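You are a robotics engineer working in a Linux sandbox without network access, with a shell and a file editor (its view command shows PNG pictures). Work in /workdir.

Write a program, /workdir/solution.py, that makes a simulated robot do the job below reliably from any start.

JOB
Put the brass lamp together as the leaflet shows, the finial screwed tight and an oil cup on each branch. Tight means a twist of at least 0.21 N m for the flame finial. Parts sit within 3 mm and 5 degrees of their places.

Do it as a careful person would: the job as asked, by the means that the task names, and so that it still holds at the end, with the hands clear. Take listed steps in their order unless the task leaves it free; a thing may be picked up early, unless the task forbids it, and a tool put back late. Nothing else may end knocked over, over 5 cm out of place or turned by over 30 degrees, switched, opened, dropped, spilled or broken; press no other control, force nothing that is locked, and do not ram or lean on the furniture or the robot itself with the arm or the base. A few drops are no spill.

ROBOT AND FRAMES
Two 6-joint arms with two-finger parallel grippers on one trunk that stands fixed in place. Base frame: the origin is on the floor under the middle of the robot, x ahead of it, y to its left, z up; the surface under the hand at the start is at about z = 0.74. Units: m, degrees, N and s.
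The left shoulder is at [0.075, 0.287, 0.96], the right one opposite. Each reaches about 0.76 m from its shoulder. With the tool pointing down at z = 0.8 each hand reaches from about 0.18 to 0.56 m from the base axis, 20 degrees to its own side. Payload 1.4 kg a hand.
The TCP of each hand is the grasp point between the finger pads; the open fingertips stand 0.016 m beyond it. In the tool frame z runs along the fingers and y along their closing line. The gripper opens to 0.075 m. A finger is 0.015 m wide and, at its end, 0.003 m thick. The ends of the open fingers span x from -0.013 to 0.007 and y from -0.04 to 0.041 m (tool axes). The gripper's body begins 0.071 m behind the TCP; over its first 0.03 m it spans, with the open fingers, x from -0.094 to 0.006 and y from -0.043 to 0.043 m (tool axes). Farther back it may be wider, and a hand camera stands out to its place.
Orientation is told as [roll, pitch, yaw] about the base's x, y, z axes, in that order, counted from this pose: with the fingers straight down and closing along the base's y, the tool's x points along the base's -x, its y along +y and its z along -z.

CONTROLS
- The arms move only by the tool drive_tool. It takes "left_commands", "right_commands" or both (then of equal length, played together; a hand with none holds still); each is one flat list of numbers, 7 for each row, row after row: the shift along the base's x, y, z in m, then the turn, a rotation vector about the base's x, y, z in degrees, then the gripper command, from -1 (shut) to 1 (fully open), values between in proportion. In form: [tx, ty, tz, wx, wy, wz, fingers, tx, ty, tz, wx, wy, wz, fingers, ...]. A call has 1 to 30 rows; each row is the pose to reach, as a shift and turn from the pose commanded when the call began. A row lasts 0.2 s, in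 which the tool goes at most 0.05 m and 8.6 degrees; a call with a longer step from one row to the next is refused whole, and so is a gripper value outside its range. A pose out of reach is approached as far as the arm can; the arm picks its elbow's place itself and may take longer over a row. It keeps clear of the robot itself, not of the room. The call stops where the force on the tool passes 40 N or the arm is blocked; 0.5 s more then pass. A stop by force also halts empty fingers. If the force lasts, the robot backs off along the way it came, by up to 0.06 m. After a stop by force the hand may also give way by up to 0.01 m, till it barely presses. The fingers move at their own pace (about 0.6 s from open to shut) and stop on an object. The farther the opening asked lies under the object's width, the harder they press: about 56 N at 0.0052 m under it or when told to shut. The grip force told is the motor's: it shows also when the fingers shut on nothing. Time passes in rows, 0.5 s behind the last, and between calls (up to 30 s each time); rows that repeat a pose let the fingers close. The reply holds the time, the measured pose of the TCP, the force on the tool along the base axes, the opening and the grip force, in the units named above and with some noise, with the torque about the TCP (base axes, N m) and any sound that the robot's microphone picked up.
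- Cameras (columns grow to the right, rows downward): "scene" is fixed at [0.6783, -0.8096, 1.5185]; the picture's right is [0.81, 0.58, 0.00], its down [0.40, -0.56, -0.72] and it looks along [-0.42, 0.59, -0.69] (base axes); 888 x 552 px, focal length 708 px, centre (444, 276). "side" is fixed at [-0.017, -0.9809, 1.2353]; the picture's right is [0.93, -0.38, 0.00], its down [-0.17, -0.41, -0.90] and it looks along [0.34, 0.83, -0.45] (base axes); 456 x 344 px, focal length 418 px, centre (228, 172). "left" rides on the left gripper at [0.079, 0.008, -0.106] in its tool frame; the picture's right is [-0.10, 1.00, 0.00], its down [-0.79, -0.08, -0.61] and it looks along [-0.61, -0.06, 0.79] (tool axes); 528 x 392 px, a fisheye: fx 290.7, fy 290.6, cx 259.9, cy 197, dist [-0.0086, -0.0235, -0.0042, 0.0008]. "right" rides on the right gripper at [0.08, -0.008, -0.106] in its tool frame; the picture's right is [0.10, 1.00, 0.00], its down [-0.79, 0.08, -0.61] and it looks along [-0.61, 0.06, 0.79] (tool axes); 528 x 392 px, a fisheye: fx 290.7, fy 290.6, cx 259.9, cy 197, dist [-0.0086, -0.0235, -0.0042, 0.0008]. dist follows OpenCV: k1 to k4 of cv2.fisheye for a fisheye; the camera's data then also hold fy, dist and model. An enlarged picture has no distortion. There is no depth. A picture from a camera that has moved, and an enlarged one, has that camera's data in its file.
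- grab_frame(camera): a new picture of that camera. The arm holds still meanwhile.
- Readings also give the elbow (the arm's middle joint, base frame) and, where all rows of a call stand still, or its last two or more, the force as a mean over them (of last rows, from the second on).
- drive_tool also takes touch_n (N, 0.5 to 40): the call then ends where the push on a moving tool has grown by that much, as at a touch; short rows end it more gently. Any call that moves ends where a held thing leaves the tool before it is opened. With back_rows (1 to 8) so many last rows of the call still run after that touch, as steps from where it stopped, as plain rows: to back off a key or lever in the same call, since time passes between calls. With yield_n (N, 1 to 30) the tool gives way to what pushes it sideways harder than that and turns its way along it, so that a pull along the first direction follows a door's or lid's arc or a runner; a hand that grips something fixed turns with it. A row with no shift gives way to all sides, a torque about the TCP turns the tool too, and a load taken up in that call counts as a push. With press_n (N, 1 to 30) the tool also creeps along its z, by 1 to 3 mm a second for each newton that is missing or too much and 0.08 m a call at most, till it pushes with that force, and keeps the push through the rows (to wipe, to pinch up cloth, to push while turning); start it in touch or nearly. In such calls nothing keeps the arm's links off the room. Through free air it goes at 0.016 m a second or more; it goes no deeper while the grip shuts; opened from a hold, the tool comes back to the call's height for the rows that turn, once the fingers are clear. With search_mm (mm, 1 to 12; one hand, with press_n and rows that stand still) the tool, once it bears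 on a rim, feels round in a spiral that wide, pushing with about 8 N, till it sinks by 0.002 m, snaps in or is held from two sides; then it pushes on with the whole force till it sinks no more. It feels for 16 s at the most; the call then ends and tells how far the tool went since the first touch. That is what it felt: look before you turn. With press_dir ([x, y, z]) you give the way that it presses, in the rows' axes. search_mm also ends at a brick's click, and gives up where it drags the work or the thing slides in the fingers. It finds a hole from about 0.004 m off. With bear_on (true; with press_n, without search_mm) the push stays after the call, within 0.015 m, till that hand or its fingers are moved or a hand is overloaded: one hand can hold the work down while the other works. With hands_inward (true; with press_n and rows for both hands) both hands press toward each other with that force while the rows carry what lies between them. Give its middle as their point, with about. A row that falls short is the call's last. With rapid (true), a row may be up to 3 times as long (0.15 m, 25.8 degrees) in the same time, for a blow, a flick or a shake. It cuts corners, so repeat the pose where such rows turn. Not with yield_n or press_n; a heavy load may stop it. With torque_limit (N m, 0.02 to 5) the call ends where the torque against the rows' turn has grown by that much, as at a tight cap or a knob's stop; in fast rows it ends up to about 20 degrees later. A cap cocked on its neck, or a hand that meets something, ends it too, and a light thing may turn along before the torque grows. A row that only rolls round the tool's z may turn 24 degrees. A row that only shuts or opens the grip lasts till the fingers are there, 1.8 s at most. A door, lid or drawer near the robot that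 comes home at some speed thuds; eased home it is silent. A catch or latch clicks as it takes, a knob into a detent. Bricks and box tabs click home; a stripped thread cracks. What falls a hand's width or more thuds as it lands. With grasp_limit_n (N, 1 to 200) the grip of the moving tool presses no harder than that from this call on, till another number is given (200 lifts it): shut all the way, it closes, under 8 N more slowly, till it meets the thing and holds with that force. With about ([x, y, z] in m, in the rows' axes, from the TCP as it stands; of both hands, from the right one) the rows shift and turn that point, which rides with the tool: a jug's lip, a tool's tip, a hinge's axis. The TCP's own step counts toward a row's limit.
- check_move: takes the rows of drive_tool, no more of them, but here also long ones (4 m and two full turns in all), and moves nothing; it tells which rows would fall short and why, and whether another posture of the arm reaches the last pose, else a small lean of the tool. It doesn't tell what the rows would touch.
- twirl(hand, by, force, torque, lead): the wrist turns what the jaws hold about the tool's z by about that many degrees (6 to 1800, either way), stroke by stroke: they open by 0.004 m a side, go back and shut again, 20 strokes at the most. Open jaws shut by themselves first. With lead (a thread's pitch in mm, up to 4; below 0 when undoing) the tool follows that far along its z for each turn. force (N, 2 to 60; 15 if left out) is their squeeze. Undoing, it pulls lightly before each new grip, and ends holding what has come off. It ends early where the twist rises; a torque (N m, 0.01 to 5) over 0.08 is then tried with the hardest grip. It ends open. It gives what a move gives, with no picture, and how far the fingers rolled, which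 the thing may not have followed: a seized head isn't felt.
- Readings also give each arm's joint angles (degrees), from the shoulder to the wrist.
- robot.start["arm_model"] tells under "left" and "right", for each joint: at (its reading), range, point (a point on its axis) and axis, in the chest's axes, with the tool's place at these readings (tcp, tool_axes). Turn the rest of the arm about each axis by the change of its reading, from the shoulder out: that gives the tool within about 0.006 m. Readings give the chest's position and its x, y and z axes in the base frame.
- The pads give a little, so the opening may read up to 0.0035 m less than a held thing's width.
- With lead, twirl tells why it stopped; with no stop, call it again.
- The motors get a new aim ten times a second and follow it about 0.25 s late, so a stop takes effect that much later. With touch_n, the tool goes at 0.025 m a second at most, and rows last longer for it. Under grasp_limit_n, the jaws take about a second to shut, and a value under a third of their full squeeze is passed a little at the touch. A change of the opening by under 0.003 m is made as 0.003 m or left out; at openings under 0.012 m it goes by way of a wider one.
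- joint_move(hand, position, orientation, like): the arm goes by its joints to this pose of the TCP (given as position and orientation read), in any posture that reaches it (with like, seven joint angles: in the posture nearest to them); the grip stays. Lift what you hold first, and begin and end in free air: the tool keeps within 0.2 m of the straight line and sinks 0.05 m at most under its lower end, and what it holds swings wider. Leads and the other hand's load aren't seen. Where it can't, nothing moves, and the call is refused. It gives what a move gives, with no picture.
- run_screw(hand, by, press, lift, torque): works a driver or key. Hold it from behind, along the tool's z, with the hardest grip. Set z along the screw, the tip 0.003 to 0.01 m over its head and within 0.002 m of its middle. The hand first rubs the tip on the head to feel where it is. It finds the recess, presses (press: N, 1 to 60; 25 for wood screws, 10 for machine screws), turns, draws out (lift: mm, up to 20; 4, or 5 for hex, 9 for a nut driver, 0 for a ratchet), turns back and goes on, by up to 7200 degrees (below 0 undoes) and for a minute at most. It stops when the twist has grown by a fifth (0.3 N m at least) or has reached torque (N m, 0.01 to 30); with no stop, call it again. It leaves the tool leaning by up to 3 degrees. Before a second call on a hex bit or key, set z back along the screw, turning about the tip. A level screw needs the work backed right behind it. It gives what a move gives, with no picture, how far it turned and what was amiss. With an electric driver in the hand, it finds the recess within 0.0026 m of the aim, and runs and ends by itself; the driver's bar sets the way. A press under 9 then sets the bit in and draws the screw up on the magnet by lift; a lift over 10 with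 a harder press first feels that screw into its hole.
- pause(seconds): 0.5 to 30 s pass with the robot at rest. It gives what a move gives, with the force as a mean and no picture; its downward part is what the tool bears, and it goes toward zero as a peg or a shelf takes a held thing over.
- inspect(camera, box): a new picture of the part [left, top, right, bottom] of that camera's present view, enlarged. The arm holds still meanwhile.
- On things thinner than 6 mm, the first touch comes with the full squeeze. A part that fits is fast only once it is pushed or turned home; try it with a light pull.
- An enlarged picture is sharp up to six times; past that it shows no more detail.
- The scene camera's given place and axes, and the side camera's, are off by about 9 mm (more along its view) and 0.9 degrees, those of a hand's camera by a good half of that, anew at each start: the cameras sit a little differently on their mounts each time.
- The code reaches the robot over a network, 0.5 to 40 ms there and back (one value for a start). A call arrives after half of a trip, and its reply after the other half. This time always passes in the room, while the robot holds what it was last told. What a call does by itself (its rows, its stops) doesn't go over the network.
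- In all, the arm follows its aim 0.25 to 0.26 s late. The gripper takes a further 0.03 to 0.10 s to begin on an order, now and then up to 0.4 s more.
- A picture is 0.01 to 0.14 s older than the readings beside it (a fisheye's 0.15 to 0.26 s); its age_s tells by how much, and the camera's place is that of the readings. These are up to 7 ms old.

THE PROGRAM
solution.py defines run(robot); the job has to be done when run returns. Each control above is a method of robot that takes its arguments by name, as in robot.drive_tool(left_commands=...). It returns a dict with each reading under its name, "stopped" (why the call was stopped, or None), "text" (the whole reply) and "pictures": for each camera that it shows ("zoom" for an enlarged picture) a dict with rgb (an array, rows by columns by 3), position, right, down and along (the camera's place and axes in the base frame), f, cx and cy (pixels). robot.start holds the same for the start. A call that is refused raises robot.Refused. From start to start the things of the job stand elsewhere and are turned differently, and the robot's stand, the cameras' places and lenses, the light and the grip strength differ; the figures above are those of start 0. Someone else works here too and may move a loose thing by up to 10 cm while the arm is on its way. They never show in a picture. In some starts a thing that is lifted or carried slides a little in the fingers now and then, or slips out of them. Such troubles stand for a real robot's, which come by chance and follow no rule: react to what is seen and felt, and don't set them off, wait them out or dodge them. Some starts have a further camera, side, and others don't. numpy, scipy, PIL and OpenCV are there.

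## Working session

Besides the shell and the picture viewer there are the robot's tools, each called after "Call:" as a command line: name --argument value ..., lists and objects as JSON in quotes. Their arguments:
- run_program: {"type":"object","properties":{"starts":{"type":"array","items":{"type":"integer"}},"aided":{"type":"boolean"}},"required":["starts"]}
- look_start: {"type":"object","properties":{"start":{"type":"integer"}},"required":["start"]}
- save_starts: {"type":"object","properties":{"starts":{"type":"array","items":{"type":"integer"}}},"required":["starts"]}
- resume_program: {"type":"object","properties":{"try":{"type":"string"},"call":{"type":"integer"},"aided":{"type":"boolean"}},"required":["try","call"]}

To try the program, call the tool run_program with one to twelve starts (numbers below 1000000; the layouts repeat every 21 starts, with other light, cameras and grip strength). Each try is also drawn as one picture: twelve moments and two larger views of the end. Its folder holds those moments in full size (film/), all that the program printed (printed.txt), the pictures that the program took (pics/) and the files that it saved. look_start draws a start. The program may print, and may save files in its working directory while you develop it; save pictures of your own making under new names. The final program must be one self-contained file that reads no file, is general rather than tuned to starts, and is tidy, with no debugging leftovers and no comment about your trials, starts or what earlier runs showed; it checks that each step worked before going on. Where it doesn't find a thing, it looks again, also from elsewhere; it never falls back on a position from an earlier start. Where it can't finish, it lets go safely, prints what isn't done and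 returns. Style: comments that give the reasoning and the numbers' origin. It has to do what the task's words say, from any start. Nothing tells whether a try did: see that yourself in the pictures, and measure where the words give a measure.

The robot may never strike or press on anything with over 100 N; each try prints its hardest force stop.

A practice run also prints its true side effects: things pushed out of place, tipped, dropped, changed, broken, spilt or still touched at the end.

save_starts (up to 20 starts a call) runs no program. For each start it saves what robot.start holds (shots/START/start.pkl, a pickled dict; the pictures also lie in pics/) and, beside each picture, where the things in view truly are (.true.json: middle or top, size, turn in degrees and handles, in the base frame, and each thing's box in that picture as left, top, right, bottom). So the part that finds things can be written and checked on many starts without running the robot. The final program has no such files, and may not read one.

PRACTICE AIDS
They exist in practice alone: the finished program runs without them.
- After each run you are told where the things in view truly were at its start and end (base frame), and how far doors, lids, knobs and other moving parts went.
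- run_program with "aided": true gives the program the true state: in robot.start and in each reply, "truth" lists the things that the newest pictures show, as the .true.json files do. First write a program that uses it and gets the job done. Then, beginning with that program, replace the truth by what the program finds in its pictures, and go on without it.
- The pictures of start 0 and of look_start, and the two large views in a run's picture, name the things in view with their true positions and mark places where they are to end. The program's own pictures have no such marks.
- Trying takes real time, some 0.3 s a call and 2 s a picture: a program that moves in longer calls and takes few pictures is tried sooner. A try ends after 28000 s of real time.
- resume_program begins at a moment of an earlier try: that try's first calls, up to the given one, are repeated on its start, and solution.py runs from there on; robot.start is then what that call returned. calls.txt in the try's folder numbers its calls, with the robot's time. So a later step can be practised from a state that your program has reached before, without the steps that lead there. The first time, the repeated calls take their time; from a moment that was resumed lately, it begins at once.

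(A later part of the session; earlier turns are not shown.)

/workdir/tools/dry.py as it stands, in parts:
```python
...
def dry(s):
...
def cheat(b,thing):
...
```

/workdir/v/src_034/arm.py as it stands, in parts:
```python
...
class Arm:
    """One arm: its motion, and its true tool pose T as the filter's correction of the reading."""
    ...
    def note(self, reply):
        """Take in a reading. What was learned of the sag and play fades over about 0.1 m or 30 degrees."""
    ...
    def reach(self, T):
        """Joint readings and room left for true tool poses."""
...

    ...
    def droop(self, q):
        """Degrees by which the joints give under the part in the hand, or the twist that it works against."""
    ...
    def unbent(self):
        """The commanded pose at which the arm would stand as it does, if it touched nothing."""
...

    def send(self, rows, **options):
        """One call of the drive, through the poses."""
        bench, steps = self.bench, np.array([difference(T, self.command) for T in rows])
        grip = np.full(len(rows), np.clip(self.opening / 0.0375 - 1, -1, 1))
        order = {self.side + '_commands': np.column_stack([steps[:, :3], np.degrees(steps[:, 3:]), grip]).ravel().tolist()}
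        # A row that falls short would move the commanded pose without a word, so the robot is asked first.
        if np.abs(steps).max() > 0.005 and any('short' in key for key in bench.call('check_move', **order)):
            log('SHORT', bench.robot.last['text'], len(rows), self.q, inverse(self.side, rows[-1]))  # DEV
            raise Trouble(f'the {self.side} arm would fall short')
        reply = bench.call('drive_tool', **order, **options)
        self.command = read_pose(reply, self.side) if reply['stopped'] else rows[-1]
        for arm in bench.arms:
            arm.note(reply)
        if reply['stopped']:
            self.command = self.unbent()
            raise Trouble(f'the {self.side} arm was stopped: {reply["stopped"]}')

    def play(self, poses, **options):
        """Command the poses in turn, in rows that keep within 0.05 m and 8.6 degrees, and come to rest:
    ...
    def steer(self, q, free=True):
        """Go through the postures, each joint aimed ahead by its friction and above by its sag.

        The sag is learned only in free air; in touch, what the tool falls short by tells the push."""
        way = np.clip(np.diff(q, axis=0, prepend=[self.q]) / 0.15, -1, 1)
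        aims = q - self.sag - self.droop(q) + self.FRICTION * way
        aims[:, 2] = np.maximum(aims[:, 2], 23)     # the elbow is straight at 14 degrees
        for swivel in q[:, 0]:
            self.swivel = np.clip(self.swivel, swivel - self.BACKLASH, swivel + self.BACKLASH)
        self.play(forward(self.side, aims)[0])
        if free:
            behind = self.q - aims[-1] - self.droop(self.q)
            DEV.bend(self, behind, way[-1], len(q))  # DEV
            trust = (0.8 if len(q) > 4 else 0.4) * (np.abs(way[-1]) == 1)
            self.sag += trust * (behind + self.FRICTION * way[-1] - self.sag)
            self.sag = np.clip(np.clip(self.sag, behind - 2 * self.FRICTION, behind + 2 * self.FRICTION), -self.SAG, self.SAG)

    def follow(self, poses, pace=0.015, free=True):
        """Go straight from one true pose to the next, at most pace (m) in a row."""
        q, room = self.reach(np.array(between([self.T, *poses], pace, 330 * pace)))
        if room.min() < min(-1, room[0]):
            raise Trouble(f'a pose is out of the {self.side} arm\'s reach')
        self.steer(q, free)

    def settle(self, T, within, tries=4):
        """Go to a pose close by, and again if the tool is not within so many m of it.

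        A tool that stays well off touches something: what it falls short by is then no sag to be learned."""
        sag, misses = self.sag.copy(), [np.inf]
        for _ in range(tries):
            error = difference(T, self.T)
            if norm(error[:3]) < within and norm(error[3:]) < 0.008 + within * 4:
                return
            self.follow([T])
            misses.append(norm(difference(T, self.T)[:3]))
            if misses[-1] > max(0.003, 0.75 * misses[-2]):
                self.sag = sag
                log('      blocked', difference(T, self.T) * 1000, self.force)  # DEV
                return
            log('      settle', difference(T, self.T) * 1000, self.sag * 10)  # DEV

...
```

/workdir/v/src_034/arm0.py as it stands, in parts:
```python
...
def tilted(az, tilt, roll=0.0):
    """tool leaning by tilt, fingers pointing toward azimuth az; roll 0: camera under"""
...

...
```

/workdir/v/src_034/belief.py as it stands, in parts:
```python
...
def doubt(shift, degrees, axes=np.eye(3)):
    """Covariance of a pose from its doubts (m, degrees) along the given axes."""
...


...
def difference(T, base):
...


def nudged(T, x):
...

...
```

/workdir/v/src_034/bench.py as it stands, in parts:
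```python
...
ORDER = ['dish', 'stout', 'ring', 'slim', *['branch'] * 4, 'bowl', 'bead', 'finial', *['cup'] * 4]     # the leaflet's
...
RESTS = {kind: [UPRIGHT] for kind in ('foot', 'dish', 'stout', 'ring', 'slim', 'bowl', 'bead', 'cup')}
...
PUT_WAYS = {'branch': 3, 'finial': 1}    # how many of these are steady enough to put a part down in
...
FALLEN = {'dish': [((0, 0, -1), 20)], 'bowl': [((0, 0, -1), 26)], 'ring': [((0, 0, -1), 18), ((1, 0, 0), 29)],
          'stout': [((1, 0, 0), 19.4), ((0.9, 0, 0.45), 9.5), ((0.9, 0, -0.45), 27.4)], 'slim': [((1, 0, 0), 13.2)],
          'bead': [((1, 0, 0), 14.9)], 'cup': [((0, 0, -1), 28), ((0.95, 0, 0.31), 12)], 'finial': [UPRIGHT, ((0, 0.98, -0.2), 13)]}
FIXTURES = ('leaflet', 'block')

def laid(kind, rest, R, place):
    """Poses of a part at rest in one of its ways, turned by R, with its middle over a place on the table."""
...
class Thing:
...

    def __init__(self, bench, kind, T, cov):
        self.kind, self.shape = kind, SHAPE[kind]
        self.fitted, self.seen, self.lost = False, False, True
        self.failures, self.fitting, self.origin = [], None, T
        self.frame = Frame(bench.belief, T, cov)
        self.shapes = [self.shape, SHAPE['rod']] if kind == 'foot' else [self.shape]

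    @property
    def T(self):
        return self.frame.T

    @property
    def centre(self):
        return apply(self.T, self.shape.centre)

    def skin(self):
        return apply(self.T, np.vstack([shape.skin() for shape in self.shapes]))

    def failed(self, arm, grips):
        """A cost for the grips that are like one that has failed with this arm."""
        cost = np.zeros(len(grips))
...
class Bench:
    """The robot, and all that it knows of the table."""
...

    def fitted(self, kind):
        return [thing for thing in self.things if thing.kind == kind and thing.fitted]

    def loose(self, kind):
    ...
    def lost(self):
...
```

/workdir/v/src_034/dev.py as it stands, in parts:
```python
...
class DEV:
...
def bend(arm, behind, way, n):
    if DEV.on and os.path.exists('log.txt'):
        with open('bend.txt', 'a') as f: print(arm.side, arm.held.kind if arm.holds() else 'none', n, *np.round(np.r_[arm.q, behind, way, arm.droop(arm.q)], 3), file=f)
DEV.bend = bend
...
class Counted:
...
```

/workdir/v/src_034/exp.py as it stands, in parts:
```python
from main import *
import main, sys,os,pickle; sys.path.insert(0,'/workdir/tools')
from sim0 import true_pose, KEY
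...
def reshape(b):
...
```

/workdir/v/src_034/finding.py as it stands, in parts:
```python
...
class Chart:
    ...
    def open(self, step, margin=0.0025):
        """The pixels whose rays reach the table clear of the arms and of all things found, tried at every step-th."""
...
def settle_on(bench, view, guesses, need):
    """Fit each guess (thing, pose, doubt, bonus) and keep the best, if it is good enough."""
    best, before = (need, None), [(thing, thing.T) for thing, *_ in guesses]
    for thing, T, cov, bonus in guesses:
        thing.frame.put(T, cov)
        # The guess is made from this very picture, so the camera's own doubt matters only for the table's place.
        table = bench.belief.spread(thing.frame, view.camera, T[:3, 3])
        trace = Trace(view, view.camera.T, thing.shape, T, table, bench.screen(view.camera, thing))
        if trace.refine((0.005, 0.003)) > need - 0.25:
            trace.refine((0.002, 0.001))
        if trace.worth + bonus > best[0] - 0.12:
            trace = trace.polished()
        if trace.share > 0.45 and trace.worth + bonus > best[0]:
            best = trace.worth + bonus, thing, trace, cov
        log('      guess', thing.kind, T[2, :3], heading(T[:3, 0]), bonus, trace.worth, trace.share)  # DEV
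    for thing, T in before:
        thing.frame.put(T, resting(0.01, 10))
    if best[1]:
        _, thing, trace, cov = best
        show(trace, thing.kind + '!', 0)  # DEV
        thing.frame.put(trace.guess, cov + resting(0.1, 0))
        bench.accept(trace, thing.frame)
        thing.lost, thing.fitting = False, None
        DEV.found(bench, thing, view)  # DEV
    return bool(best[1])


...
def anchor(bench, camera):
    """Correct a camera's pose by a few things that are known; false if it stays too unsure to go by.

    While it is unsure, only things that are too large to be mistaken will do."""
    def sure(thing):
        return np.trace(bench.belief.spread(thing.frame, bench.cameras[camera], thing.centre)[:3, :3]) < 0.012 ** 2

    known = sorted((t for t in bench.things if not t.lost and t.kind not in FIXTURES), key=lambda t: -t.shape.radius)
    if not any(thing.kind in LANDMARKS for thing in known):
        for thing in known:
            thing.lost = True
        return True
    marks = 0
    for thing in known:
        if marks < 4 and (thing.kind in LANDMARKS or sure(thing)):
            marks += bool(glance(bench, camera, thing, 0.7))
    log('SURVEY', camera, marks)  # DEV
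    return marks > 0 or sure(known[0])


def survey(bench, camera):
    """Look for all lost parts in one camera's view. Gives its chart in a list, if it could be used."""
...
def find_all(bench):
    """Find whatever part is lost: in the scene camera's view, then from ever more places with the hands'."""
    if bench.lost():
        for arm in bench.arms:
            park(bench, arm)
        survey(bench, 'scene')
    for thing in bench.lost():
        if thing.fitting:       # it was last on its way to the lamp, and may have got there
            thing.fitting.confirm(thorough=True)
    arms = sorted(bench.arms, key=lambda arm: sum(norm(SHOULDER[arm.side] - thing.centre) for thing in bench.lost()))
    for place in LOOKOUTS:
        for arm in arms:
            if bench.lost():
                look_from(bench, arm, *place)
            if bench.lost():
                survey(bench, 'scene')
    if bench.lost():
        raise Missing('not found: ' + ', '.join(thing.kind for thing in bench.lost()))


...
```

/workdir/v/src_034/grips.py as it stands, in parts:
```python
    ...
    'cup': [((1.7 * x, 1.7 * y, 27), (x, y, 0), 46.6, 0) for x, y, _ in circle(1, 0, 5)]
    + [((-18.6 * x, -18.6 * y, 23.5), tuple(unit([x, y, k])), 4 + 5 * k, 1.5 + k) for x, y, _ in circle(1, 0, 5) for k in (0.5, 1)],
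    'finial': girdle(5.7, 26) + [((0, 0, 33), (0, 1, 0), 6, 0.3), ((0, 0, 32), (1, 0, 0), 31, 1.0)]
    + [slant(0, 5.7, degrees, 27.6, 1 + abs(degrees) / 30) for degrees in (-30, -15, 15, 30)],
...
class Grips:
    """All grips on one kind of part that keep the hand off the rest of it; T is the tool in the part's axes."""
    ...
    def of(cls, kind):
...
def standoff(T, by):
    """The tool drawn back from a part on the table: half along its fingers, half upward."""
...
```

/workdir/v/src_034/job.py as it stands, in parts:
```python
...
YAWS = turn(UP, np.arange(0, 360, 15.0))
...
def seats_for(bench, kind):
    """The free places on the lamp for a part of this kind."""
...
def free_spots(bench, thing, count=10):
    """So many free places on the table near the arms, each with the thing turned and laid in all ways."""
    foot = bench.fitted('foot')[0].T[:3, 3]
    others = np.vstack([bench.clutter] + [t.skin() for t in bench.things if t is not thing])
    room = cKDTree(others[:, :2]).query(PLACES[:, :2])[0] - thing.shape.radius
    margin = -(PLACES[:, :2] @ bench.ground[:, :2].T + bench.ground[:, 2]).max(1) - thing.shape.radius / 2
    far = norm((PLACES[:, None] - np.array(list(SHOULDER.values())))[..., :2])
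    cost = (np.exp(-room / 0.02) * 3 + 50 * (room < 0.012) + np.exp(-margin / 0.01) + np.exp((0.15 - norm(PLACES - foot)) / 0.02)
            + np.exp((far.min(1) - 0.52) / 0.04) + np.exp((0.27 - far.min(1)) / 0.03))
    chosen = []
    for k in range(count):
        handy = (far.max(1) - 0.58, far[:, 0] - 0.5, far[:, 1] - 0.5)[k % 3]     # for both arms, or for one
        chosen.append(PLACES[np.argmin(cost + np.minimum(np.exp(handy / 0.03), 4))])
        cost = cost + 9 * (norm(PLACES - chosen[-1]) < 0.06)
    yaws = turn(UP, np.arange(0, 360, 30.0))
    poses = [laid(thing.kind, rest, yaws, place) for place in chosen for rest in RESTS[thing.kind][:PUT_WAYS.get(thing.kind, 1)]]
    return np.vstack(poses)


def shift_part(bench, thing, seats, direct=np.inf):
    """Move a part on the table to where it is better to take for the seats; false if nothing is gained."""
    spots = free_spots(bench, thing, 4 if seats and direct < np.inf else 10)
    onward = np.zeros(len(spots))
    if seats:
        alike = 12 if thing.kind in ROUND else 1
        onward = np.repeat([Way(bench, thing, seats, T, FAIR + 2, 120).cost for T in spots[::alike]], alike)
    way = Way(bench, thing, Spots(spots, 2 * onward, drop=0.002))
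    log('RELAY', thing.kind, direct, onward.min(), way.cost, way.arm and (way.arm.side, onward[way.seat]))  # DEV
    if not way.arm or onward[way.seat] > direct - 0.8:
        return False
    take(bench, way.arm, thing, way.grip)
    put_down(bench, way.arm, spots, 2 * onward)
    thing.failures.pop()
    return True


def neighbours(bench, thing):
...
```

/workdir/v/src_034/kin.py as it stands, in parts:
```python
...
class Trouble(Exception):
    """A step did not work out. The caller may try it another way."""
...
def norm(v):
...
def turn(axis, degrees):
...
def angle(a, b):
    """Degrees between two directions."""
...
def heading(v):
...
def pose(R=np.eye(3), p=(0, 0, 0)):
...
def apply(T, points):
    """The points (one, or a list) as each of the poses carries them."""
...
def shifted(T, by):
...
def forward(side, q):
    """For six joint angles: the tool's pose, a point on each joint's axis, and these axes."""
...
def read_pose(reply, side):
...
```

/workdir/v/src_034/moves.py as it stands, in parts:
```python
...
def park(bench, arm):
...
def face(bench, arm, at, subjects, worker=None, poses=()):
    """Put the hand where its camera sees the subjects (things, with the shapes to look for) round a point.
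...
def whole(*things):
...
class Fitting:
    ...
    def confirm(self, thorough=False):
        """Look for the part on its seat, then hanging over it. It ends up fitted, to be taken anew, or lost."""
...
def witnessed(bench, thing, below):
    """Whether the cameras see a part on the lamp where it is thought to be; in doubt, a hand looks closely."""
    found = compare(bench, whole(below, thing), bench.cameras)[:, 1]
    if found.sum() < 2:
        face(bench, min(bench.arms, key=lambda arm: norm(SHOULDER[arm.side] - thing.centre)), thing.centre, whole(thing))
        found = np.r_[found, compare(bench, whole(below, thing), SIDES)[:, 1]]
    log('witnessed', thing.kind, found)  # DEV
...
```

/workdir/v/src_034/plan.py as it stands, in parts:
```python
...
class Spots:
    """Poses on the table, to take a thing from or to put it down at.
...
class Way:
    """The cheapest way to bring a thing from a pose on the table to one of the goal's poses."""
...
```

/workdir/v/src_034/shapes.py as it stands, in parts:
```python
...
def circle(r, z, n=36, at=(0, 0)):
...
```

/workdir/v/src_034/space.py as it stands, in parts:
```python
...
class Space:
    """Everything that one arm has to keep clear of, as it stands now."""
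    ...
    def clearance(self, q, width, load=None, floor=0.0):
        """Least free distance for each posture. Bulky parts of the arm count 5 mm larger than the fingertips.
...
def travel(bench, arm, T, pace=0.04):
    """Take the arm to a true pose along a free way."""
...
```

View /workdir/v/m.png

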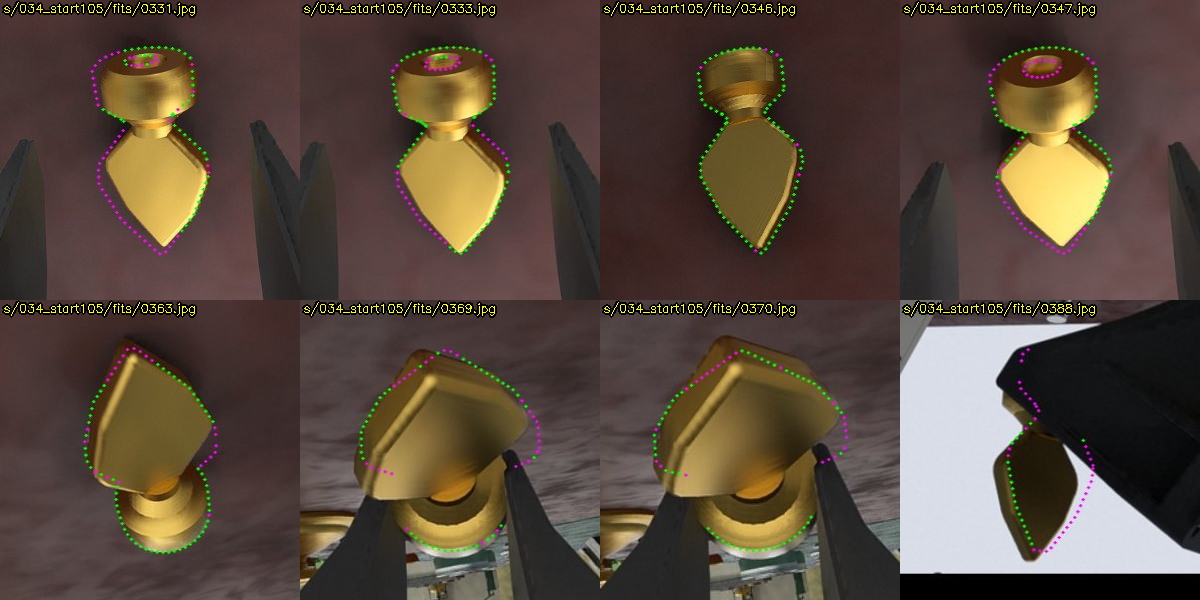

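```bash
cd /workdir; tools/ed <<'E'
sub('arm.py',
('''        self.command = read_pose(reply, self.side) if reply['stopped'] else rows[-1]
        for arm in bench.arms:
            arm.note(reply)
''','''        self.command = rows[-1]
        for arm in bench.arms:
            if reply['stopped']:    # the robot then aims both hands at where they are
                arm.command = read_pose(reply, arm.side)
            arm.note(reply)
'''),
('''        aims[:, 2] = np.maximum(aims[:, 2], 23)     # the elbow is straight at 14 degrees
''','''        # The elbow is straight at 14 degrees. Kept bent, with its neighbours making up, it costs 2 mm of reach.
        aims += np.outer(np.maximum(23 - aims[:, 2], 0), [0, -0.49, 1, -0.51, 0, 0])
'''),
('''        if room.min() < min(-1, room[0]):''','''        if room.min() < min(-2, self.reach(self.T)[1] - 0.5):'''))
E
cat > tools/sol_law.py <<'E'
import os; os.environ['OMP_NUM_THREADS']=os.environ['OPENBLAS_NUM_THREADS']='1'
import sys; sys.path.insert(0,'/workdir/src')
from exp import *
LAW=['A']
def steer(self,q,free=True):
    law=LAW[0]
    way=np.clip(np.diff(q,axis=0,prepend=[self.q])/0.15,-1,1)
    aims=q-self.sag-self.droop(q)+self.FRICTION*way*(0.5 if law=='E' and len(q)==1 else 1)
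    aims+=np.outer(np.maximum(23-aims[:,2],0),[0,-0.49,1,-0.51,0,0])
    for swivel in q[:,0]: self.swivel=np.clip(self.swivel,swivel-self.BACKLASH,swivel+self.BACKLASH)
    self.play(forward(self.side,aims)[0])
    behind=self.q-aims[-1]-self.droop(self.q)
    with open('rows.txt','a') as f: print(law,self.side,len(q),*np.round(np.r_[self.q,q[-1],aims[-1],way[-1]],3),file=f)
    def carry(e): self.command=nudged(self.command,difference(self.read,forward(self.side,self.q-e)[0]))
    trust=(0.8 if len(q)>4 else 0.4)*(np.abs(way[-1])==1)
    if law in 'AB':
        self.sag+=trust*(behind+self.FRICTION*way[-1]-self.sag)
        self.sag=np.clip(self.sag,behind-2*self.FRICTION,behind+2*self.FRICTION)
        if law=='B' and len(q)>4: e=0.35*(behind+self.FRICTION*way[-1]); carry(e); self.sag-=e
        self.sag=np.clip(self.sag,-self.SAG,self.SAG)
    elif law=='C': carry(trust*(behind+self.FRICTION*way[-1]))
    else: carry((0.5 if len(q)>4 else 0.4)*(self.q-q[-1]))
Arm.steer=steer
@guarded
def run(robot):
    b=Bench(Counted(robot)); b.clutter=np.array([(x,y,TABLE+ROD-0.01) for x in np.arange(0.2,0.8,0.02) for y in np.arange(-0.7,0.7,0.02)])
    for arm in b.arms:
        lean=turn(np.cross(arm.T[:3,3]-SHOULDER[arm.side],UP),15); arm.follow([pose(lean@arm.T[:3,:3],[*arm.T[:2,3],1.02])])
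    for arm in b.arms: park(b,arm)
    seed=int(os.getcwd().split('start')[-1]); r=np.random.default_rng(seed); arm=b.arms[seed%2]; s=-MIRROR[arm.side]
    for block in range(3):
        trials=[]
        while len(trials)<6:
            az=r.uniform(-35,35); d=r.uniform(0.3,0.72); p=SHOULDER[arm.side]*[1,1,0]+[d*np.cos(np.radians(az)),d*np.sin(np.radians(az)),r.uniform(1.0,1.03)]
            T=pose(tilted(az+r.uniform(-40,40),r.uniform(15,65))@turn(UP,r.uniform(-40,40)),p); q,room=arm.reach(np.array([T,standoff(T,.05)]))
            if room.min()>2 and (q[0,2]<45)==(len(trials)%2==0) and Space(b,arm).clearance(q,0.075).min()>0.02: trials.append((T,r.normal(0,.0015,3),r.normal(0,.0007,3)))
        for law in r.permutation(list('BCDE')):
            LAW[0]=law; arm.command=nudged(arm.command,difference(arm.read,forward(arm.side,arm.q-arm.sag)[0])); arm.sag=np.zeros(6)
            for T,e1,e2 in trials:
                try:
                    travel(b,arm,standoff(T,.05)); m=[difference(standoff(T,.05),arm.T)]
                    T1=shifted(standoff(T,.012),e1); arm.follow([T1]); m.append(difference(T1,arm.T))
                    T2=shifted(T,e1+e2)
                    for k in range(3): arm.follow([T2]); m.append(difference(T2,arm.T))
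                    with open('miss.txt','a') as f: print(law,round(arm.q[2],1),*np.round(np.ravel(m)*1000,2),file=f)
                except Trouble as t: log('T',t)
E
cp tools/sol_law.py solution.py
```

```text
(no output)
```

Call:
run_program --starts '[0,1,2,3]' --aided true

```text
start 0: the program ran to its end; ended at 641 s after 641 calls; force stops 0; side effects: none; picture: runs/035_start0/film.png
truly, at the start (base frame, m): lamp foot middle [0.293, -0.113, 0.849], turned 173.0 degrees; drip dish middle [0.48, 0.073, 0.75], turned -162.0 degrees; stout lamp stem middle [0.252, 0.227, 0.76], turned -108.0 degrees; branch ring middle [0.364, 0.075, 0.749], turned 166.0 degrees; slim lamp stem middle [0.486, -0.074, 0.765], turned 49.0 degrees; star oil bowl middle [0.413, 0.248, 0.753], turned -13.0 degrees; lamp bead middle [0.301, 0.322, 0.747], turned 110.0 degrees; lamp branch middle [0.587, -0.21, 0.748], turned -106.0 degrees; small oil cup middle [0.49, -0.145, 0.754], turned -30.0 degrees; lamp branch middle [0.486, -0.243, 0.748], turned -54.0 degrees; small oil cup middle [0.239, -0.256, 0.754], turned 56.0 degrees; lamp branch middle [0.335, -0.224, 0.753], turned 179.0 degrees; small oil cup middle [0.29, -0.555, 0.754], turned 54.0 degrees; lamp branch middle [0.547, -0.363, 0.748], turned -45.0 degrees; small oil cup middle [0.239, -0.427, 0.754], turned -44.0 degrees; flame finial middle [0.514, 0.255, 0.749], turned 170.0 degrees
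truly, at the end (base frame, m): lamp foot middle [0.293, -0.113, 0.849], turned 173.0 degrees; drip dish middle [0.48, 0.073, 0.75], turned -162.0 degrees; stout lamp stem middle [0.252, 0.227, 0.76], turned -108.0 degrees; branch ring middle [0.364, 0.075, 0.749], turned 166.0 degrees; slim lamp stem middle [0.486, -0.074, 0.765], turned 49.0 degrees; star oil bowl middle [0.413, 0.248, 0.753], turned -13.0 degrees; lamp bead middle [0.301, 0.322, 0.747], turned 110.0 degrees; lamp branch middle [0.587, -0.21, 0.748], turned -106.0 degrees; small oil cup middle [0.49, -0.145, 0.754], turned -30.0 degrees; lamp branch middle [0.486, -0.243, 0.748], turned -54.0 degrees; small oil cup middle [0.239, -0.256, 0.754], turned 56.0 degrees; lamp branch middle [0.335, -0.224, 0.753], turned 179.0 degrees; small oil cup middle [0.29, -0.555, 0.754], turned 54.0 degrees; lamp branch middle [0.547, -0.363, 0.748], turned -45.0 degrees; small oil cup middle [0.239, -0.427, 0.754], turned -44.0 degrees; flame finial middle [0.514, 0.255, 0.749], turned 170.0 degrees

start 1: the program ran to its end; ended at 637 s after 647 calls; force stops 0; side effects: none; picture: runs/035_start1/film.png
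truly, at the start (base frame, m): lamp foot middle [0.501, 0.038, 0.849], turned 75.0 degrees; drip dish middle [0.513, 0.278, 0.75], turned -7.0 degrees; stout lamp stem middle [0.365, 0.032, 0.76], turned 136.0 degrees; branch ring middle [0.361, 0.117, 0.749], turned 176.0 degrees; slim lamp stem middle [0.383, 0.296, 0.765], turned 48.0 degrees; star oil bowl middle [0.59, 0.423, 0.753], turned 38.0 degrees; lamp bead middle [0.444, 0.377, 0.747], turned -165.0 degrees; lamp branch middle [0.393, 0.206, 0.748], turned -4.0 degrees; small oil cup middle [0.708, 0.046, 0.754], turned 167.0 degrees; lamp branch middle [0.419, -0.264, 0.748], turned -1.0 degrees; small oil cup middle [0.648, -0.328, 0.754], turned -159.0 degrees; lamp branch middle [0.513, -0.171, 0.767], turned 10.0 degrees; small oil cup middle [0.382, -0.393, 0.754], turned 1.0 degrees; lamp branch middle [0.432, -0.183, 0.748], turned -159.0 degrees; small oil cup middle [0.376, -0.113, 0.754], turned -179.0 degrees; flame finial middle [0.7, -0.185, 0.749], turned -1.0 degrees
truly, at the end (base frame, m): lamp foot middle [0.501, 0.038, 0.849], turned 75.0 degrees; drip dish middle [0.513, 0.278, 0.75], turned -7.0 degrees; stout lamp stem middle [0.365, 0.032, 0.76], turned 136.0 degrees; branch ring middle [0.361, 0.117, 0.749], turned 176.0 degrees; slim lamp stem middle [0.383, 0.296, 0.765], turned 48.0 degrees; star oil bowl middle [0.59, 0.423, 0.753], turned 38.0 degrees; lamp bead middle [0.444, 0.377, 0.747], turned -165.0 degrees; lamp branch middle [0.393, 0.206, 0.748], turned -4.0 degrees; small oil cup middle [0.708, 0.046, 0.754], turned 167.0 degrees; lamp branch middle [0.419, -0.264, 0.748], turned -1.0 degrees; small oil cup middle [0.648, -0.328, 0.754], turned -159.0 degrees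; lamp branch middle [0.513, -0.171, 0.767], turned 10.0 degrees; small oil cup middle [0.382, -0.393, 0.754], turned 1.0 degrees; lamp branch middle [0.432, -0.183, 0.748], turned -159.0 degrees; small oil cup middle [0.376, -0.113, 0.754], turned -179.0 degrees; flame finial middle [0.7, -0.185, 0.749], turned -1.0 degrees

start 2: the program ran to its end; ended at 661 s after 644 calls; force stops 0; side effects: none; picture: runs/035_start2/film.png
truly, at the start (base frame, m): lamp foot middle [0.45, 0.09, 0.849], turned -90.0 degrees; drip dish middle [0.529, 0.25, 0.75], turned 16.0 degrees; stout lamp stem middle [0.422, 0.359, 0.76], turned -62.0 degrees; branch ring middle [0.405, 0.276, 0.749], turned -38.0 degrees; slim lamp stem middle [0.325, 0.237, 0.765], turned -41.0 degrees; star oil bowl middle [0.548, 0.407, 0.753], turned -98.0 degrees; lamp bead middle [0.332, 0.382, 0.747], turned -39.0 degrees; lamp branch middle [0.337, -0.277, 0.748], turned 28.0 degrees; small oil cup middle [0.62, -0.257, 0.754], turned 172.0 degrees; lamp branch middle [0.439, -0.253, 0.748], turned -2.0 degrees; small oil cup middle [0.583, 0.056, 0.754], turned -63.0 degrees; lamp branch middle [0.343, 0.073, 0.748], turned -93.0 degrees; small oil cup middle [0.336, -0.183, 0.754], turned -86.0 degrees; lamp branch middle [0.389, -0.095, 0.748], turned 131.0 degrees; small oil cup middle [0.727, -0.041, 0.754], turned -44.0 degrees; flame finial middle [0.64, 0.14, 0.749], turned 178.0 degrees
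truly, at the end (base frame, m): lamp foot middle [0.45, 0.09, 0.849], turned -90.0 degrees; drip dish middle [0.529, 0.25, 0.75], turned 16.0 degrees; stout lamp stem middle [0.422, 0.359, 0.76], turned -62.0 degrees; branch ring middle [0.405, 0.276, 0.749], turned -38.0 degrees; slim lamp stem middle [0.325, 0.237, 0.765], turned -41.0 degrees; star oil bowl middle [0.548, 0.407, 0.753], turned -98.0 degrees; lamp bead middle [0.332, 0.382, 0.747], turned -39.0 degrees; lamp branch middle [0.337, -0.277, 0.748], turned 28.0 degrees; small oil cup middle [0.62, -0.257, 0.754], turned 172.0 degrees; lamp branch middle [0.439, -0.253, 0.748], turned -2.0 degrees; small oil cup middle [0.583, 0.056, 0.754], turned -63.0 degrees; lamp branch middle [0.343, 0.073, 0.748], turned -93.0 degrees; small oil cup middle [0.336, -0.183, 0.754], turned -86.0 degrees; lamp branch middle [0.389, -0.095, 0.748], turned 131.0 degrees; small oil cup middle [0.727, -0.041, 0.754], turned -44.0 degrees; flame finial middle [0.64, 0.14, 0.749], turned 178.0 degrees

start 3: the program ran to its end; ended at 667 s after 641 calls; force stops 0; side effects: none; picture: runs/035_start3/film.png
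truly, at the start (base frame, m): lamp foot middle [0.388, -0.106, 0.849], turned -93.0 degrees; drip dish middle [0.544, 0.038, 0.75], turned 101.0 degrees; stout lamp stem middle [0.269, 0.068, 0.76], turned -4.0 degrees; branch ring middle [0.423, 0.243, 0.749], turned -14.0 degrees; slim lamp stem middle [0.562, 0.239, 0.765], turned -179.0 degrees; star oil bowl middle [0.378, 0.083, 0.753], turned 62.0 degrees; lamp bead middle [0.337, 0.239, 0.747], turned 76.0 degrees; lamp branch middle [0.537, -0.107, 0.748], turned 19.0 degrees; small oil cup middle [0.255, -0.103, 0.754], turned -10.0 degrees; lamp branch middle [0.425, -0.348, 0.767], turned 39.0 degrees; small oil cup middle [0.287, -0.303, 0.754], turned -62.0 degrees; lamp branch middle [0.515, -0.454, 0.748], turned 174.0 degrees; small oil cup middle [0.359, -0.522, 0.754], turned 75.0 degrees; lamp branch middle [0.299, -0.413, 0.748], turned -30.0 degrees; small oil cup middle [0.571, -0.264, 0.754], turned 66.0 degrees; flame finial middle [0.311, -0.229, 0.749], turned -97.0 degrees
truly, at the end (base frame, m): lamp foot middle [0.388, -0.106, 0.849], turned -93.0 degrees; drip dish middle [0.544, 0.038, 0.75], turned 101.0 degrees; stout lamp stem middle [0.269, 0.068, 0.76], turned -4.0 degrees; branch ring middle [0.423, 0.243, 0.749], turned -14.0 degrees; slim lamp stem middle [0.562, 0.239, 0.765], turned -179.0 degrees; star oil bowl middle [0.378, 0.083, 0.753], turned 62.0 degrees; lamp bead middle [0.337, 0.239, 0.747], turned 76.0 degrees; lamp branch middle [0.537, -0.107, 0.748], turned 19.0 degrees; small oil cup middle [0.255, -0.103, 0.754], turned -10.0 degrees; lamp branch middle [0.425, -0.348, 0.767], turned 39.0 degrees; small oil cup middle [0.287, -0.303, 0.754], turned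 -62.0 degrees; lamp branch middle [0.515, -0.454, 0.748], turned 174.0 degrees; small oil cup middle [0.359, -0.522, 0.754], turned 75.0 degrees; lamp branch middle [0.299, -0.413, 0.748], turned -30.0 degrees; small oil cup middle [0.571, -0.264, 0.754], turned 66.0 degrees; flame finial middle [0.311, -0.229, 0.749], turned -97.0 degrees
```

```bash
cd /workdir; cp tools/sol_full.py solution.py; cat > tools/law.py <<'E'
import glob,sys,numpy as np
np.set_printoptions(precision=2,suppress=True,linewidth=170)
L=[l.split() for f in glob.glob('/workdir/runs/%s_*/miss.txt'%sys.argv[1]) for l in open(f)]
for far in (0,1):
  for law in sorted({l[0] for l in L}):
    A=np.array([[float(x) for x in l[2:]] for l in L if l[0]==law and (float(l[1])<45)==far]).reshape(-1,5,6)
    m=np.linalg.norm(A[...,:3],axis=-1); r=np.linalg.norm(A[...,3:],axis=-1)/17.45
    print('far' if far else 'near',law,len(A),'rms',np.sqrt((m**2).mean(0)),'max',m.max(0),'deg',np.sqrt((r**2).mean(0)))
E
python3 tools/law.py 035
```

```text
near B 38 rms [3.19 2.51 1.74 1.31 1.49] max [6.54 6.23 4.85 3.87 5.26] deg [0.61 0.34 0.28 0.27 0.23]
near C 38 rms [3.05 2.35 1.98 1.55 1.53] max [6.73 5.71 4.57 5.23 5.77] deg [0.41 0.35 0.32 0.31 0.25]
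near D 38 rms [2.55 2.04 1.64 1.31 1.25] max [4.38 4.76 4.36 2.91 3.12] deg [0.38 0.31 0.29 0.29 0.26]
near E 39 rms [3.46 1.73 2.08 1.63 1.41] max [8.67 3.52 5.26 4.39 4.09] deg [0.46 0.31 0.32 0.28 0.27]
far B 34 rms [3.01 3.12 3.35 2.48 2.27] max [ 6.15  9.08 10.39  7.13  5.68] deg [0.45 0.49 0.43 0.4  0.29]
far C 34 rms [3.13 3.   2.91 3.26 2.41] max [7.33 8.18 6.5  8.91 5.2 ] deg [0.4  0.41 0.46 0.42 0.3 ]
far D 34 rms [3.21 2.13 2.04 2.32 1.87] max [5.16 3.97 5.46 5.82 3.34] deg [0.41 0.34 0.34 0.32 0.26]
far E 33 rms [3.   2.63 2.66 2.32 3.14] max [5.25 4.09 6.46 6.   9.4 ] deg [0.41 0.38 0.34 0.27 0.35]
```

```bash
cd /workdir; cat src/dims.py | cut -c1-420; grep -n "unbent\|\.sag\|SAG" src/*.py tools/*.py | grep -v "^src/arm0\|sol_law" | cut -c1-140
```

```text
DIMS = {
 'foot': [(74.7, 2.3), (74.89, 6.68), (64.0, 8.0), (61.0, 11.0), (60.01, 15.62), (48.25, 20.61), (34.14, 26.34), (19.0, 32.0), (19.0, 36.0), (22.48, 37.03), (21.05, 40.52)],
 'rod': [(3.97, 41.0), (3.98, 205.0), (3.97, 205.2), (3.8, 217.31), (2.93, 219.0)],
 'dish': [(10.0, 0.0), (27.0, 1.6), (41.0, 4.6), (49.94, 10.5), (50.07, 11.01), (12.0, 19.0), (11.0, 20.0), (4.48, 20.0)],
 'stout': [(10.46, -0.0), (11.48, 1.69), (9.9, 4.91), (7.25, 7.48), (11.09, 9.63), (10.05, 10.93), (16.59, 14.87), (19.36, 17.52), (4.52, 40.0)],
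 'slim': [(10.47, -0.0), (11.48, 1.68), (8.04, 7.71), (7.9, 9.88), (11.04, 12.0), (8.74, 13.87), (11.25, 18.67), (13.19, 22.27), (4.52, 50.0)],
 'ring': [(28.99, 18.0), (12.14, 24.8), (4.83, 4.52)],
 'bead': [(9.88, 0.0), (13.37, 1.97), (14.94, 5.01), (14.91, 7.0), (4.56, 14.0)],
 'bowl': [(12.0, 0.0), (30.8, 3.0), (8.7, 42.5, 42.4, 38.8, 37.6, 37.2), (16.3, 51.7, 51.4, 45.1, 43.3, 43.3), (12.0, 25.0), (11.0, 26.0), (4.46, 26.0)],
 'cup': [(11.61, 0.0), (12.21, 0.61), (8.72, 6.55), (8.38, 10.02), (15.78, 12.91), (16.14, 18.5, 19.59, 18.91, 18.99, 17.5), (28.0, 25.07, 24.86, 22.39, 21.48, 21.6), (3.8, 0.0)],
 'finial': [(11.65, -0.0), (13.06, 1.35), (12.85, 9.94), (7.67, 14.34), (6.08, 16.29), (5.88, 20.66), (6.5, 19.21), (15.14, 29.41), (15.51, 33.55), (10.54, 45.83), (0.83, 58.39), (3.0, 0.6), (4.47, 0.0)],
 'branch': [(5.91, 4.39, 16.0), (-3.83, 9.8, 5.78, 16.44), (4.98,), (3.87, 14.08), (10.59, 25.03), (15.86, 26.89), (26.6, 25.51), (36.23, 8.67), (45.08, 7.28), (54.52, 8.06), (59.06, 13.95), (59.91,), (6.0, 16.71), (9.93, 19.62), (9.95, 21.72), (3.97, 28.61), (2.6, 30.66), (19.79, 15.34, 6.99, 1.42)],
 'finger': [(16.0, 4.79, -4.66, 0.0, 1.8, 1.8), (14.4, 6.33, -6.33, -0.24, 2.72, 2.31), (-12.92, 6.59, -30.9, 0.69, 6.58, 4.0), (-35.0, 6.9, -52.97, 1.97, 14.29, 6.0), (-56.0, 8.22, -85.0, 2.88, 20.8, 10.0)],
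}
src/arm.py:109:    SAG = np.array([0.5, 0.7, 0.7, 1.5, 1.2, 0.8])      # the most degrees that this leaves unexplained
src/arm.py:119:        self.opening, self.sag, self.working = self.width, np.zeros(6), 0.0
src/arm.py:192:    def unbent(self):
src/arm.py:194:        return forward(self.side, self.q - self.sag - self.droop(self.q))[0]
src/arm.py:212:            self.command = self.unbent()
src/arm.py:226:            behind = difference(self.unbent(), self.command)
src/arm.py:238:        aims = q - self.sag - self.droop(q) + self.FRICTION * way
src/arm.py:248:            self.sag += trust * (behind + self.FRICTION * way[-1] - self.sag)
src/arm.py:249:            self.sag = np.clip(np.clip(self.sag, behind - 2 * self.FRICTION, behind + 2 * self.FRICTION), -self.SAG, self.SAG
src/arm.py:262:        sag, misses = self.sag.copy(), [np.inf]
src/arm.py:270:                self.sag = sag
src/arm.py:273:            log('      settle', difference(T, self.T) * 1000, self.sag * 10)  # DEV
```

```bash
cd /workdir; tools/ed <<'E'
sub('arm.py',
('''    SAG = np.array([0.5, 0.7, 0.7, 1.5, 1.2, 0.8])      # the most degrees that this leaves unexplained
''',''),
('''    def unbent(self):
        """The commanded pose at which the arm would stand as it does, if it touched nothing."""
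        return forward(self.side, self.q - self.sag - self.droop(self.q))[0]
''','''    def aim(self, q):
        """The commanded poses at which the arm would stand at these joint angles, if it touched nothing."""
        q = q - self.droop(q)
        # The elbow is straight at 14 degrees. Keeping it bent, with its neighbours making up, costs 2 mm of reach.
        T = forward(self.side, q + np.maximum(23 - q[..., 2:3], 0) * [0, -0.49, 1, -0.51, 0, 0])[0]
        return shifted(T @ pose(rot(-self.sag[3:])), -self.sag[:3])
'''),
('self.command = self.unbent()','self.command = self.aim(self.q)'),
('difference(self.unbent(), self.command)','difference(self.aim(self.q), self.command)'),
('''        """Go through the postures, each joint aimed ahead by its friction and above by its sag.

        The sag is learned only in free air; in touch, what the tool falls short by tells the push."""
''','''        """Go through the postures, each joint aimed ahead by its friction and the tool above by its sag.

        The sag (base axes for the shift, tool axes for the turn) is learned only in free air, and only by a
        share of each miss, as much of that is scatter. In touch, what the tool falls short by tells the push."""
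'''),
('''        aims = q - self.sag - self.droop(q) + self.FRICTION * way
        # The elbow is straight at 14 degrees. Kept bent, with its neighbours making up, it costs 2 mm of reach.
        aims += np.outer(np.maximum(23 - aims[:, 2], 0), [0, -0.49, 1, -0.51, 0, 0])
''',''),
('''        self.play(forward(self.side, aims)[0])
        if free:
            behind = self.q - aims[-1] - self.droop(self.q)
            DEV.bend(self, behind, way[-1], len(q))  # DEV
            trust = (0.8 if len(q) > 4 else 0.4) * (np.abs(way[-1]) == 1)
            self.sag += trust * (behind + self.FRICTION * way[-1] - self.sag)
            self.sag = np.clip(np.clip(self.sag, behind - 2 * self.FRICTION, behind + 2 * self.FRICTION), -self.SAG, self.SAG)
''','''        self.play(self.aim(q + self.FRICTION * way))
        if free:
            miss = difference(self.read, forward(self.side, q[-1])[0])
            DEV.bend(self, np.r_[miss, self.sag] * 1000, way[-1], len(q))  # DEV
            self.sag = self.sag + 0.45 * np.r_[np.clip(miss[:3], -0.006, 0.006), np.clip(miss[3:] @ self.read[:3, :3], -0.02, 0.02)]
'''),
('sag, misses = self.sag.copy(), [np.inf]','sag, misses = self.sag, [np.inf]'),
('''            if misses[-1] > max(0.003, 0.75 * misses[-2]):''','''            if min(misses[-2:]) > 0.003 and misses[-1] > 0.75 * misses[-2]:'''),
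('self.sag * 10)  # DEV','self.sag * 1000)  # DEV'))
sub('dev.py',("print(arm.side, arm.held","print(DEV.calls, arm.side, arm.held"))
sub('grips.py',('''for x, y, _ in circle(1, 0, 5) for k in (0.5, 1)],''','''for x, y, _ in circle(1, 0, 5) for k in (0.5, 1)]
    + [((0, 0, 1), (-y, x, 0), 24.4, 1.5) for x, y, _ in circle(1, 0, 5)],'''))
sub('bench.py',
('''FIXTURES = (''','''ON_EDGE = {'cup': 25, 'ring': 29}       # radius of the parts that can be righted in two quarter turns
FIXTURES = ('''),
('''        self.failures, self.fitting, self.origin = [], None, T
''','''        self.failures, self.fitting, self.refuted, self.origin = [], None, None, T
'''),
('''    def skin(self):
        return apply(self.T, np.vstack''','''    @property
    def upset(self):
        return self.kind in ON_EDGE and self.T[2, 2] < -0.5

    def skin(self):
        return apply(self.T, np.vstack'''),
('''    def fitted(self, kind):''','''    def nearest(self, thing):
        return min(self.arms, key=lambda arm: norm(SHOULDER[arm.side] - thing.centre))

    def fitted(self, kind):'''))
sub('moves.py',
('''            thing.lost = True
            raise Trouble(f'the {thing.kind} is not where it was')
        arm.settle(standoff(thing.T @ G, by), within, 3)''','''            thing.lost, thing.refuted = True, thing.T
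            raise Trouble(f'the {thing.kind} is not where it was')
        arm.settle(standoff(thing.T @ G, by), within)'''),
('''face(bench, min(bench.arms, key=lambda arm: norm(SHOULDER[arm.side] - thing.centre)), thing.centre, whole(thing))''','''face(bench, bench.nearest(thing), thing.centre, whole(thing))'''))
sub('finding.py',
('''    for thing, T, cov, bonus in guesses:
        thing.frame.put(T, cov)
''','''    for thing, T, cov, bonus in guesses:
        if thing.refuted is not None and norm((T - thing.refuted)[:3, 3]) < 0.015 and angle(T[2, :3], thing.refuted[2, :3]) < 15:
            bonus -= 0.08
        thing.frame.put(T, cov)
'''),
('''    if bench.lost():
        for arm in bench.arms:
            park(bench, arm)
        survey(bench, 'scene')
    for thing in bench.lost():
        if thing.fitting:       # it was last on its way to the lamp, and may have got there
            thing.fitting.confirm(thorough=True)
''','''    strays = [thing for thing in bench.lost() if thing.seen]
    if bench.lost():
        for arm in bench.arms:
            park(bench, arm)
        survey(bench, 'scene')
    for thing in strays:
        if not thing.lost:      # from far off, a part that has tumbled may pass for upright
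            arm = bench.nearest(thing)
            face(bench, arm, thing.centre, whole(thing))
            thing.lost = True
            survey(bench, arm.side)
        elif thing.fitting:     # it was last on its way to the lamp, and may have got there
            thing.fitting.confirm(thorough=True)
'''))
sub('job.py',
('''    yaws = turn(UP, np.arange(0, 360, 30.0))
    poses = [laid(thing.kind, rest, yaws, place) for place in chosen for rest in RESTS[thing.kind][:PUT_WAYS.get(thing.kind, 1)]]
    return np.vstack(poses)
''','''    rests = RESTS[thing.kind][:PUT_WAYS.get(thing.kind, 1)]
    if thing.upset:
        rests = [(up, ON_EDGE[thing.kind]) for up in circle(1, 0, 5)]
    return np.vstack([laid(thing.kind, rest, YAWS[::2], place) for place in chosen for rest in rests])
'''),
('''    onward = np.zeros(len(spots))
    if seats:''','''    onward, upset = np.zeros(len(spots)), thing.upset
    if seats and not upset:'''),
('''    thing.failures.pop()
    return True
''','''    thing.failures.pop()
    thing.lost |= upset     # from its edge it may roll or tip
    return True
'''))
E
python3 tools/names.py; cat > /tmp/t1.py <<'E'
import sys; sys.path.insert(0,'/workdir/tools'); sys.argv=sys.argv[:1]
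from dry import *
for s,kind in ((19,'cup'),(11,'cup'),(12,'cup'),(13,'ring')):
  DEV.f=open('/workdir/v/dryx.txt','w'); b=dry(s)
  for k in ORDER[:ORDER.index(kind)]: cheat(b,b.loose(k)[0])
  for t in b.loose(kind):
    t.frame.put(laid(kind,((0,0,-1),28 if kind=='cup' else 18),turn(UP,np.random.uniform(0,360)),t.centre),doubt(.001,1))
    t0=time.time(); sp=free_spots(b,t); w=Way(b,t,Spots(sp,drop=.002))
    out=[]
    if w.arm:
        T=laid(kind,FALLEN[kind][1],turn(UP,heading(sp[w.seat][:3,2])-180),apply(sp[w.seat],t.shape.centre)); t.frame.put(T,doubt(.001,1))
        out=[Way(b,t,seats_for(b,kind)).cost,Way(b,t,Spots(free_spots(b,t),drop=.002)).cost]
    print(s,kind,t.centre*100,w.cost,out,time.time()-t0,len(Grips.of(kind).T))
E
cd tools; python3 /tmp/t1.py
```

```text
19 cup [50.  18.  75.8] 2.974929663546997 [np.float64(0.5799536063243768), np.float64(0.5942502598068469)] 1.6797847747802734 2729
19 cup [ 36.5 -12.   75.8] 2.005990107117649 [np.float64(0.6962302271742175), np.float64(2.908899682819911)] 0.4624950885772705 2729
19 cup [ 36.5 -48.   75.8] 1.885265882579082 [np.float64(0.8709270186809219), np.float64(1.034910110994455)] 0.41042637825012207 2729
19 cup [38.   4.5 75.8] 2.2803631186346007 [np.float64(0.667669954724749), np.float64(0.6336084224810306)] 0.3206214904785156 2729
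11 cup [58.8  8.8 75.4] inf [] 0.0863182544708252 2729
11 cup [ 33.5 -27.   75.8] 2.558907936582005 [np.float64(0.607113031282808), np.float64(0.6066582668961996)] 0.31168389320373535 2729
11 cup [33.5 12.  75.8] 1.861664049066056 [np.float64(0.591477896684293), np.float64(0.5799655935345267)] 0.4794738292694092 2729
11 cup [ 35.  -13.5  75.8] 1.8975043348218006 [np.float64(0.5811582771398568), np.float64(0.5748377855126651)] 0.44306015968322754 2729
12 cup [33.5 10.5 75.8] 1.8468021184141326 [np.float64(0.5875610434049564), np.float64(0.5743722665450752)] 0.5511913299560547 2729
12 cup [38.  18.  75.8] 1.8437340808123328 [np.float64(0.5942438424879207), np.float64(0.5949504158364912)] 0.3842582702636719 2729
12 cup [ 44.  -48.   75.8] 1.9451425387676715 [np.float64(0.5712954408094518), np.float64(0.6366525433158391)] 0.3279280662536621 2729
12 cup [45.5 30.  75.8] 1.9319605052116906 [np.float64(0.5823830657973896), np.float64(0.5889063025774071)] 0.3670206069946289 2729
13 ring [ 41.  -49.5  76.9] 1.2623095230863384 [np.float64(0.3125963594172321), np.float64(0.937222676799385)] 0.3003509044647217 3456
```

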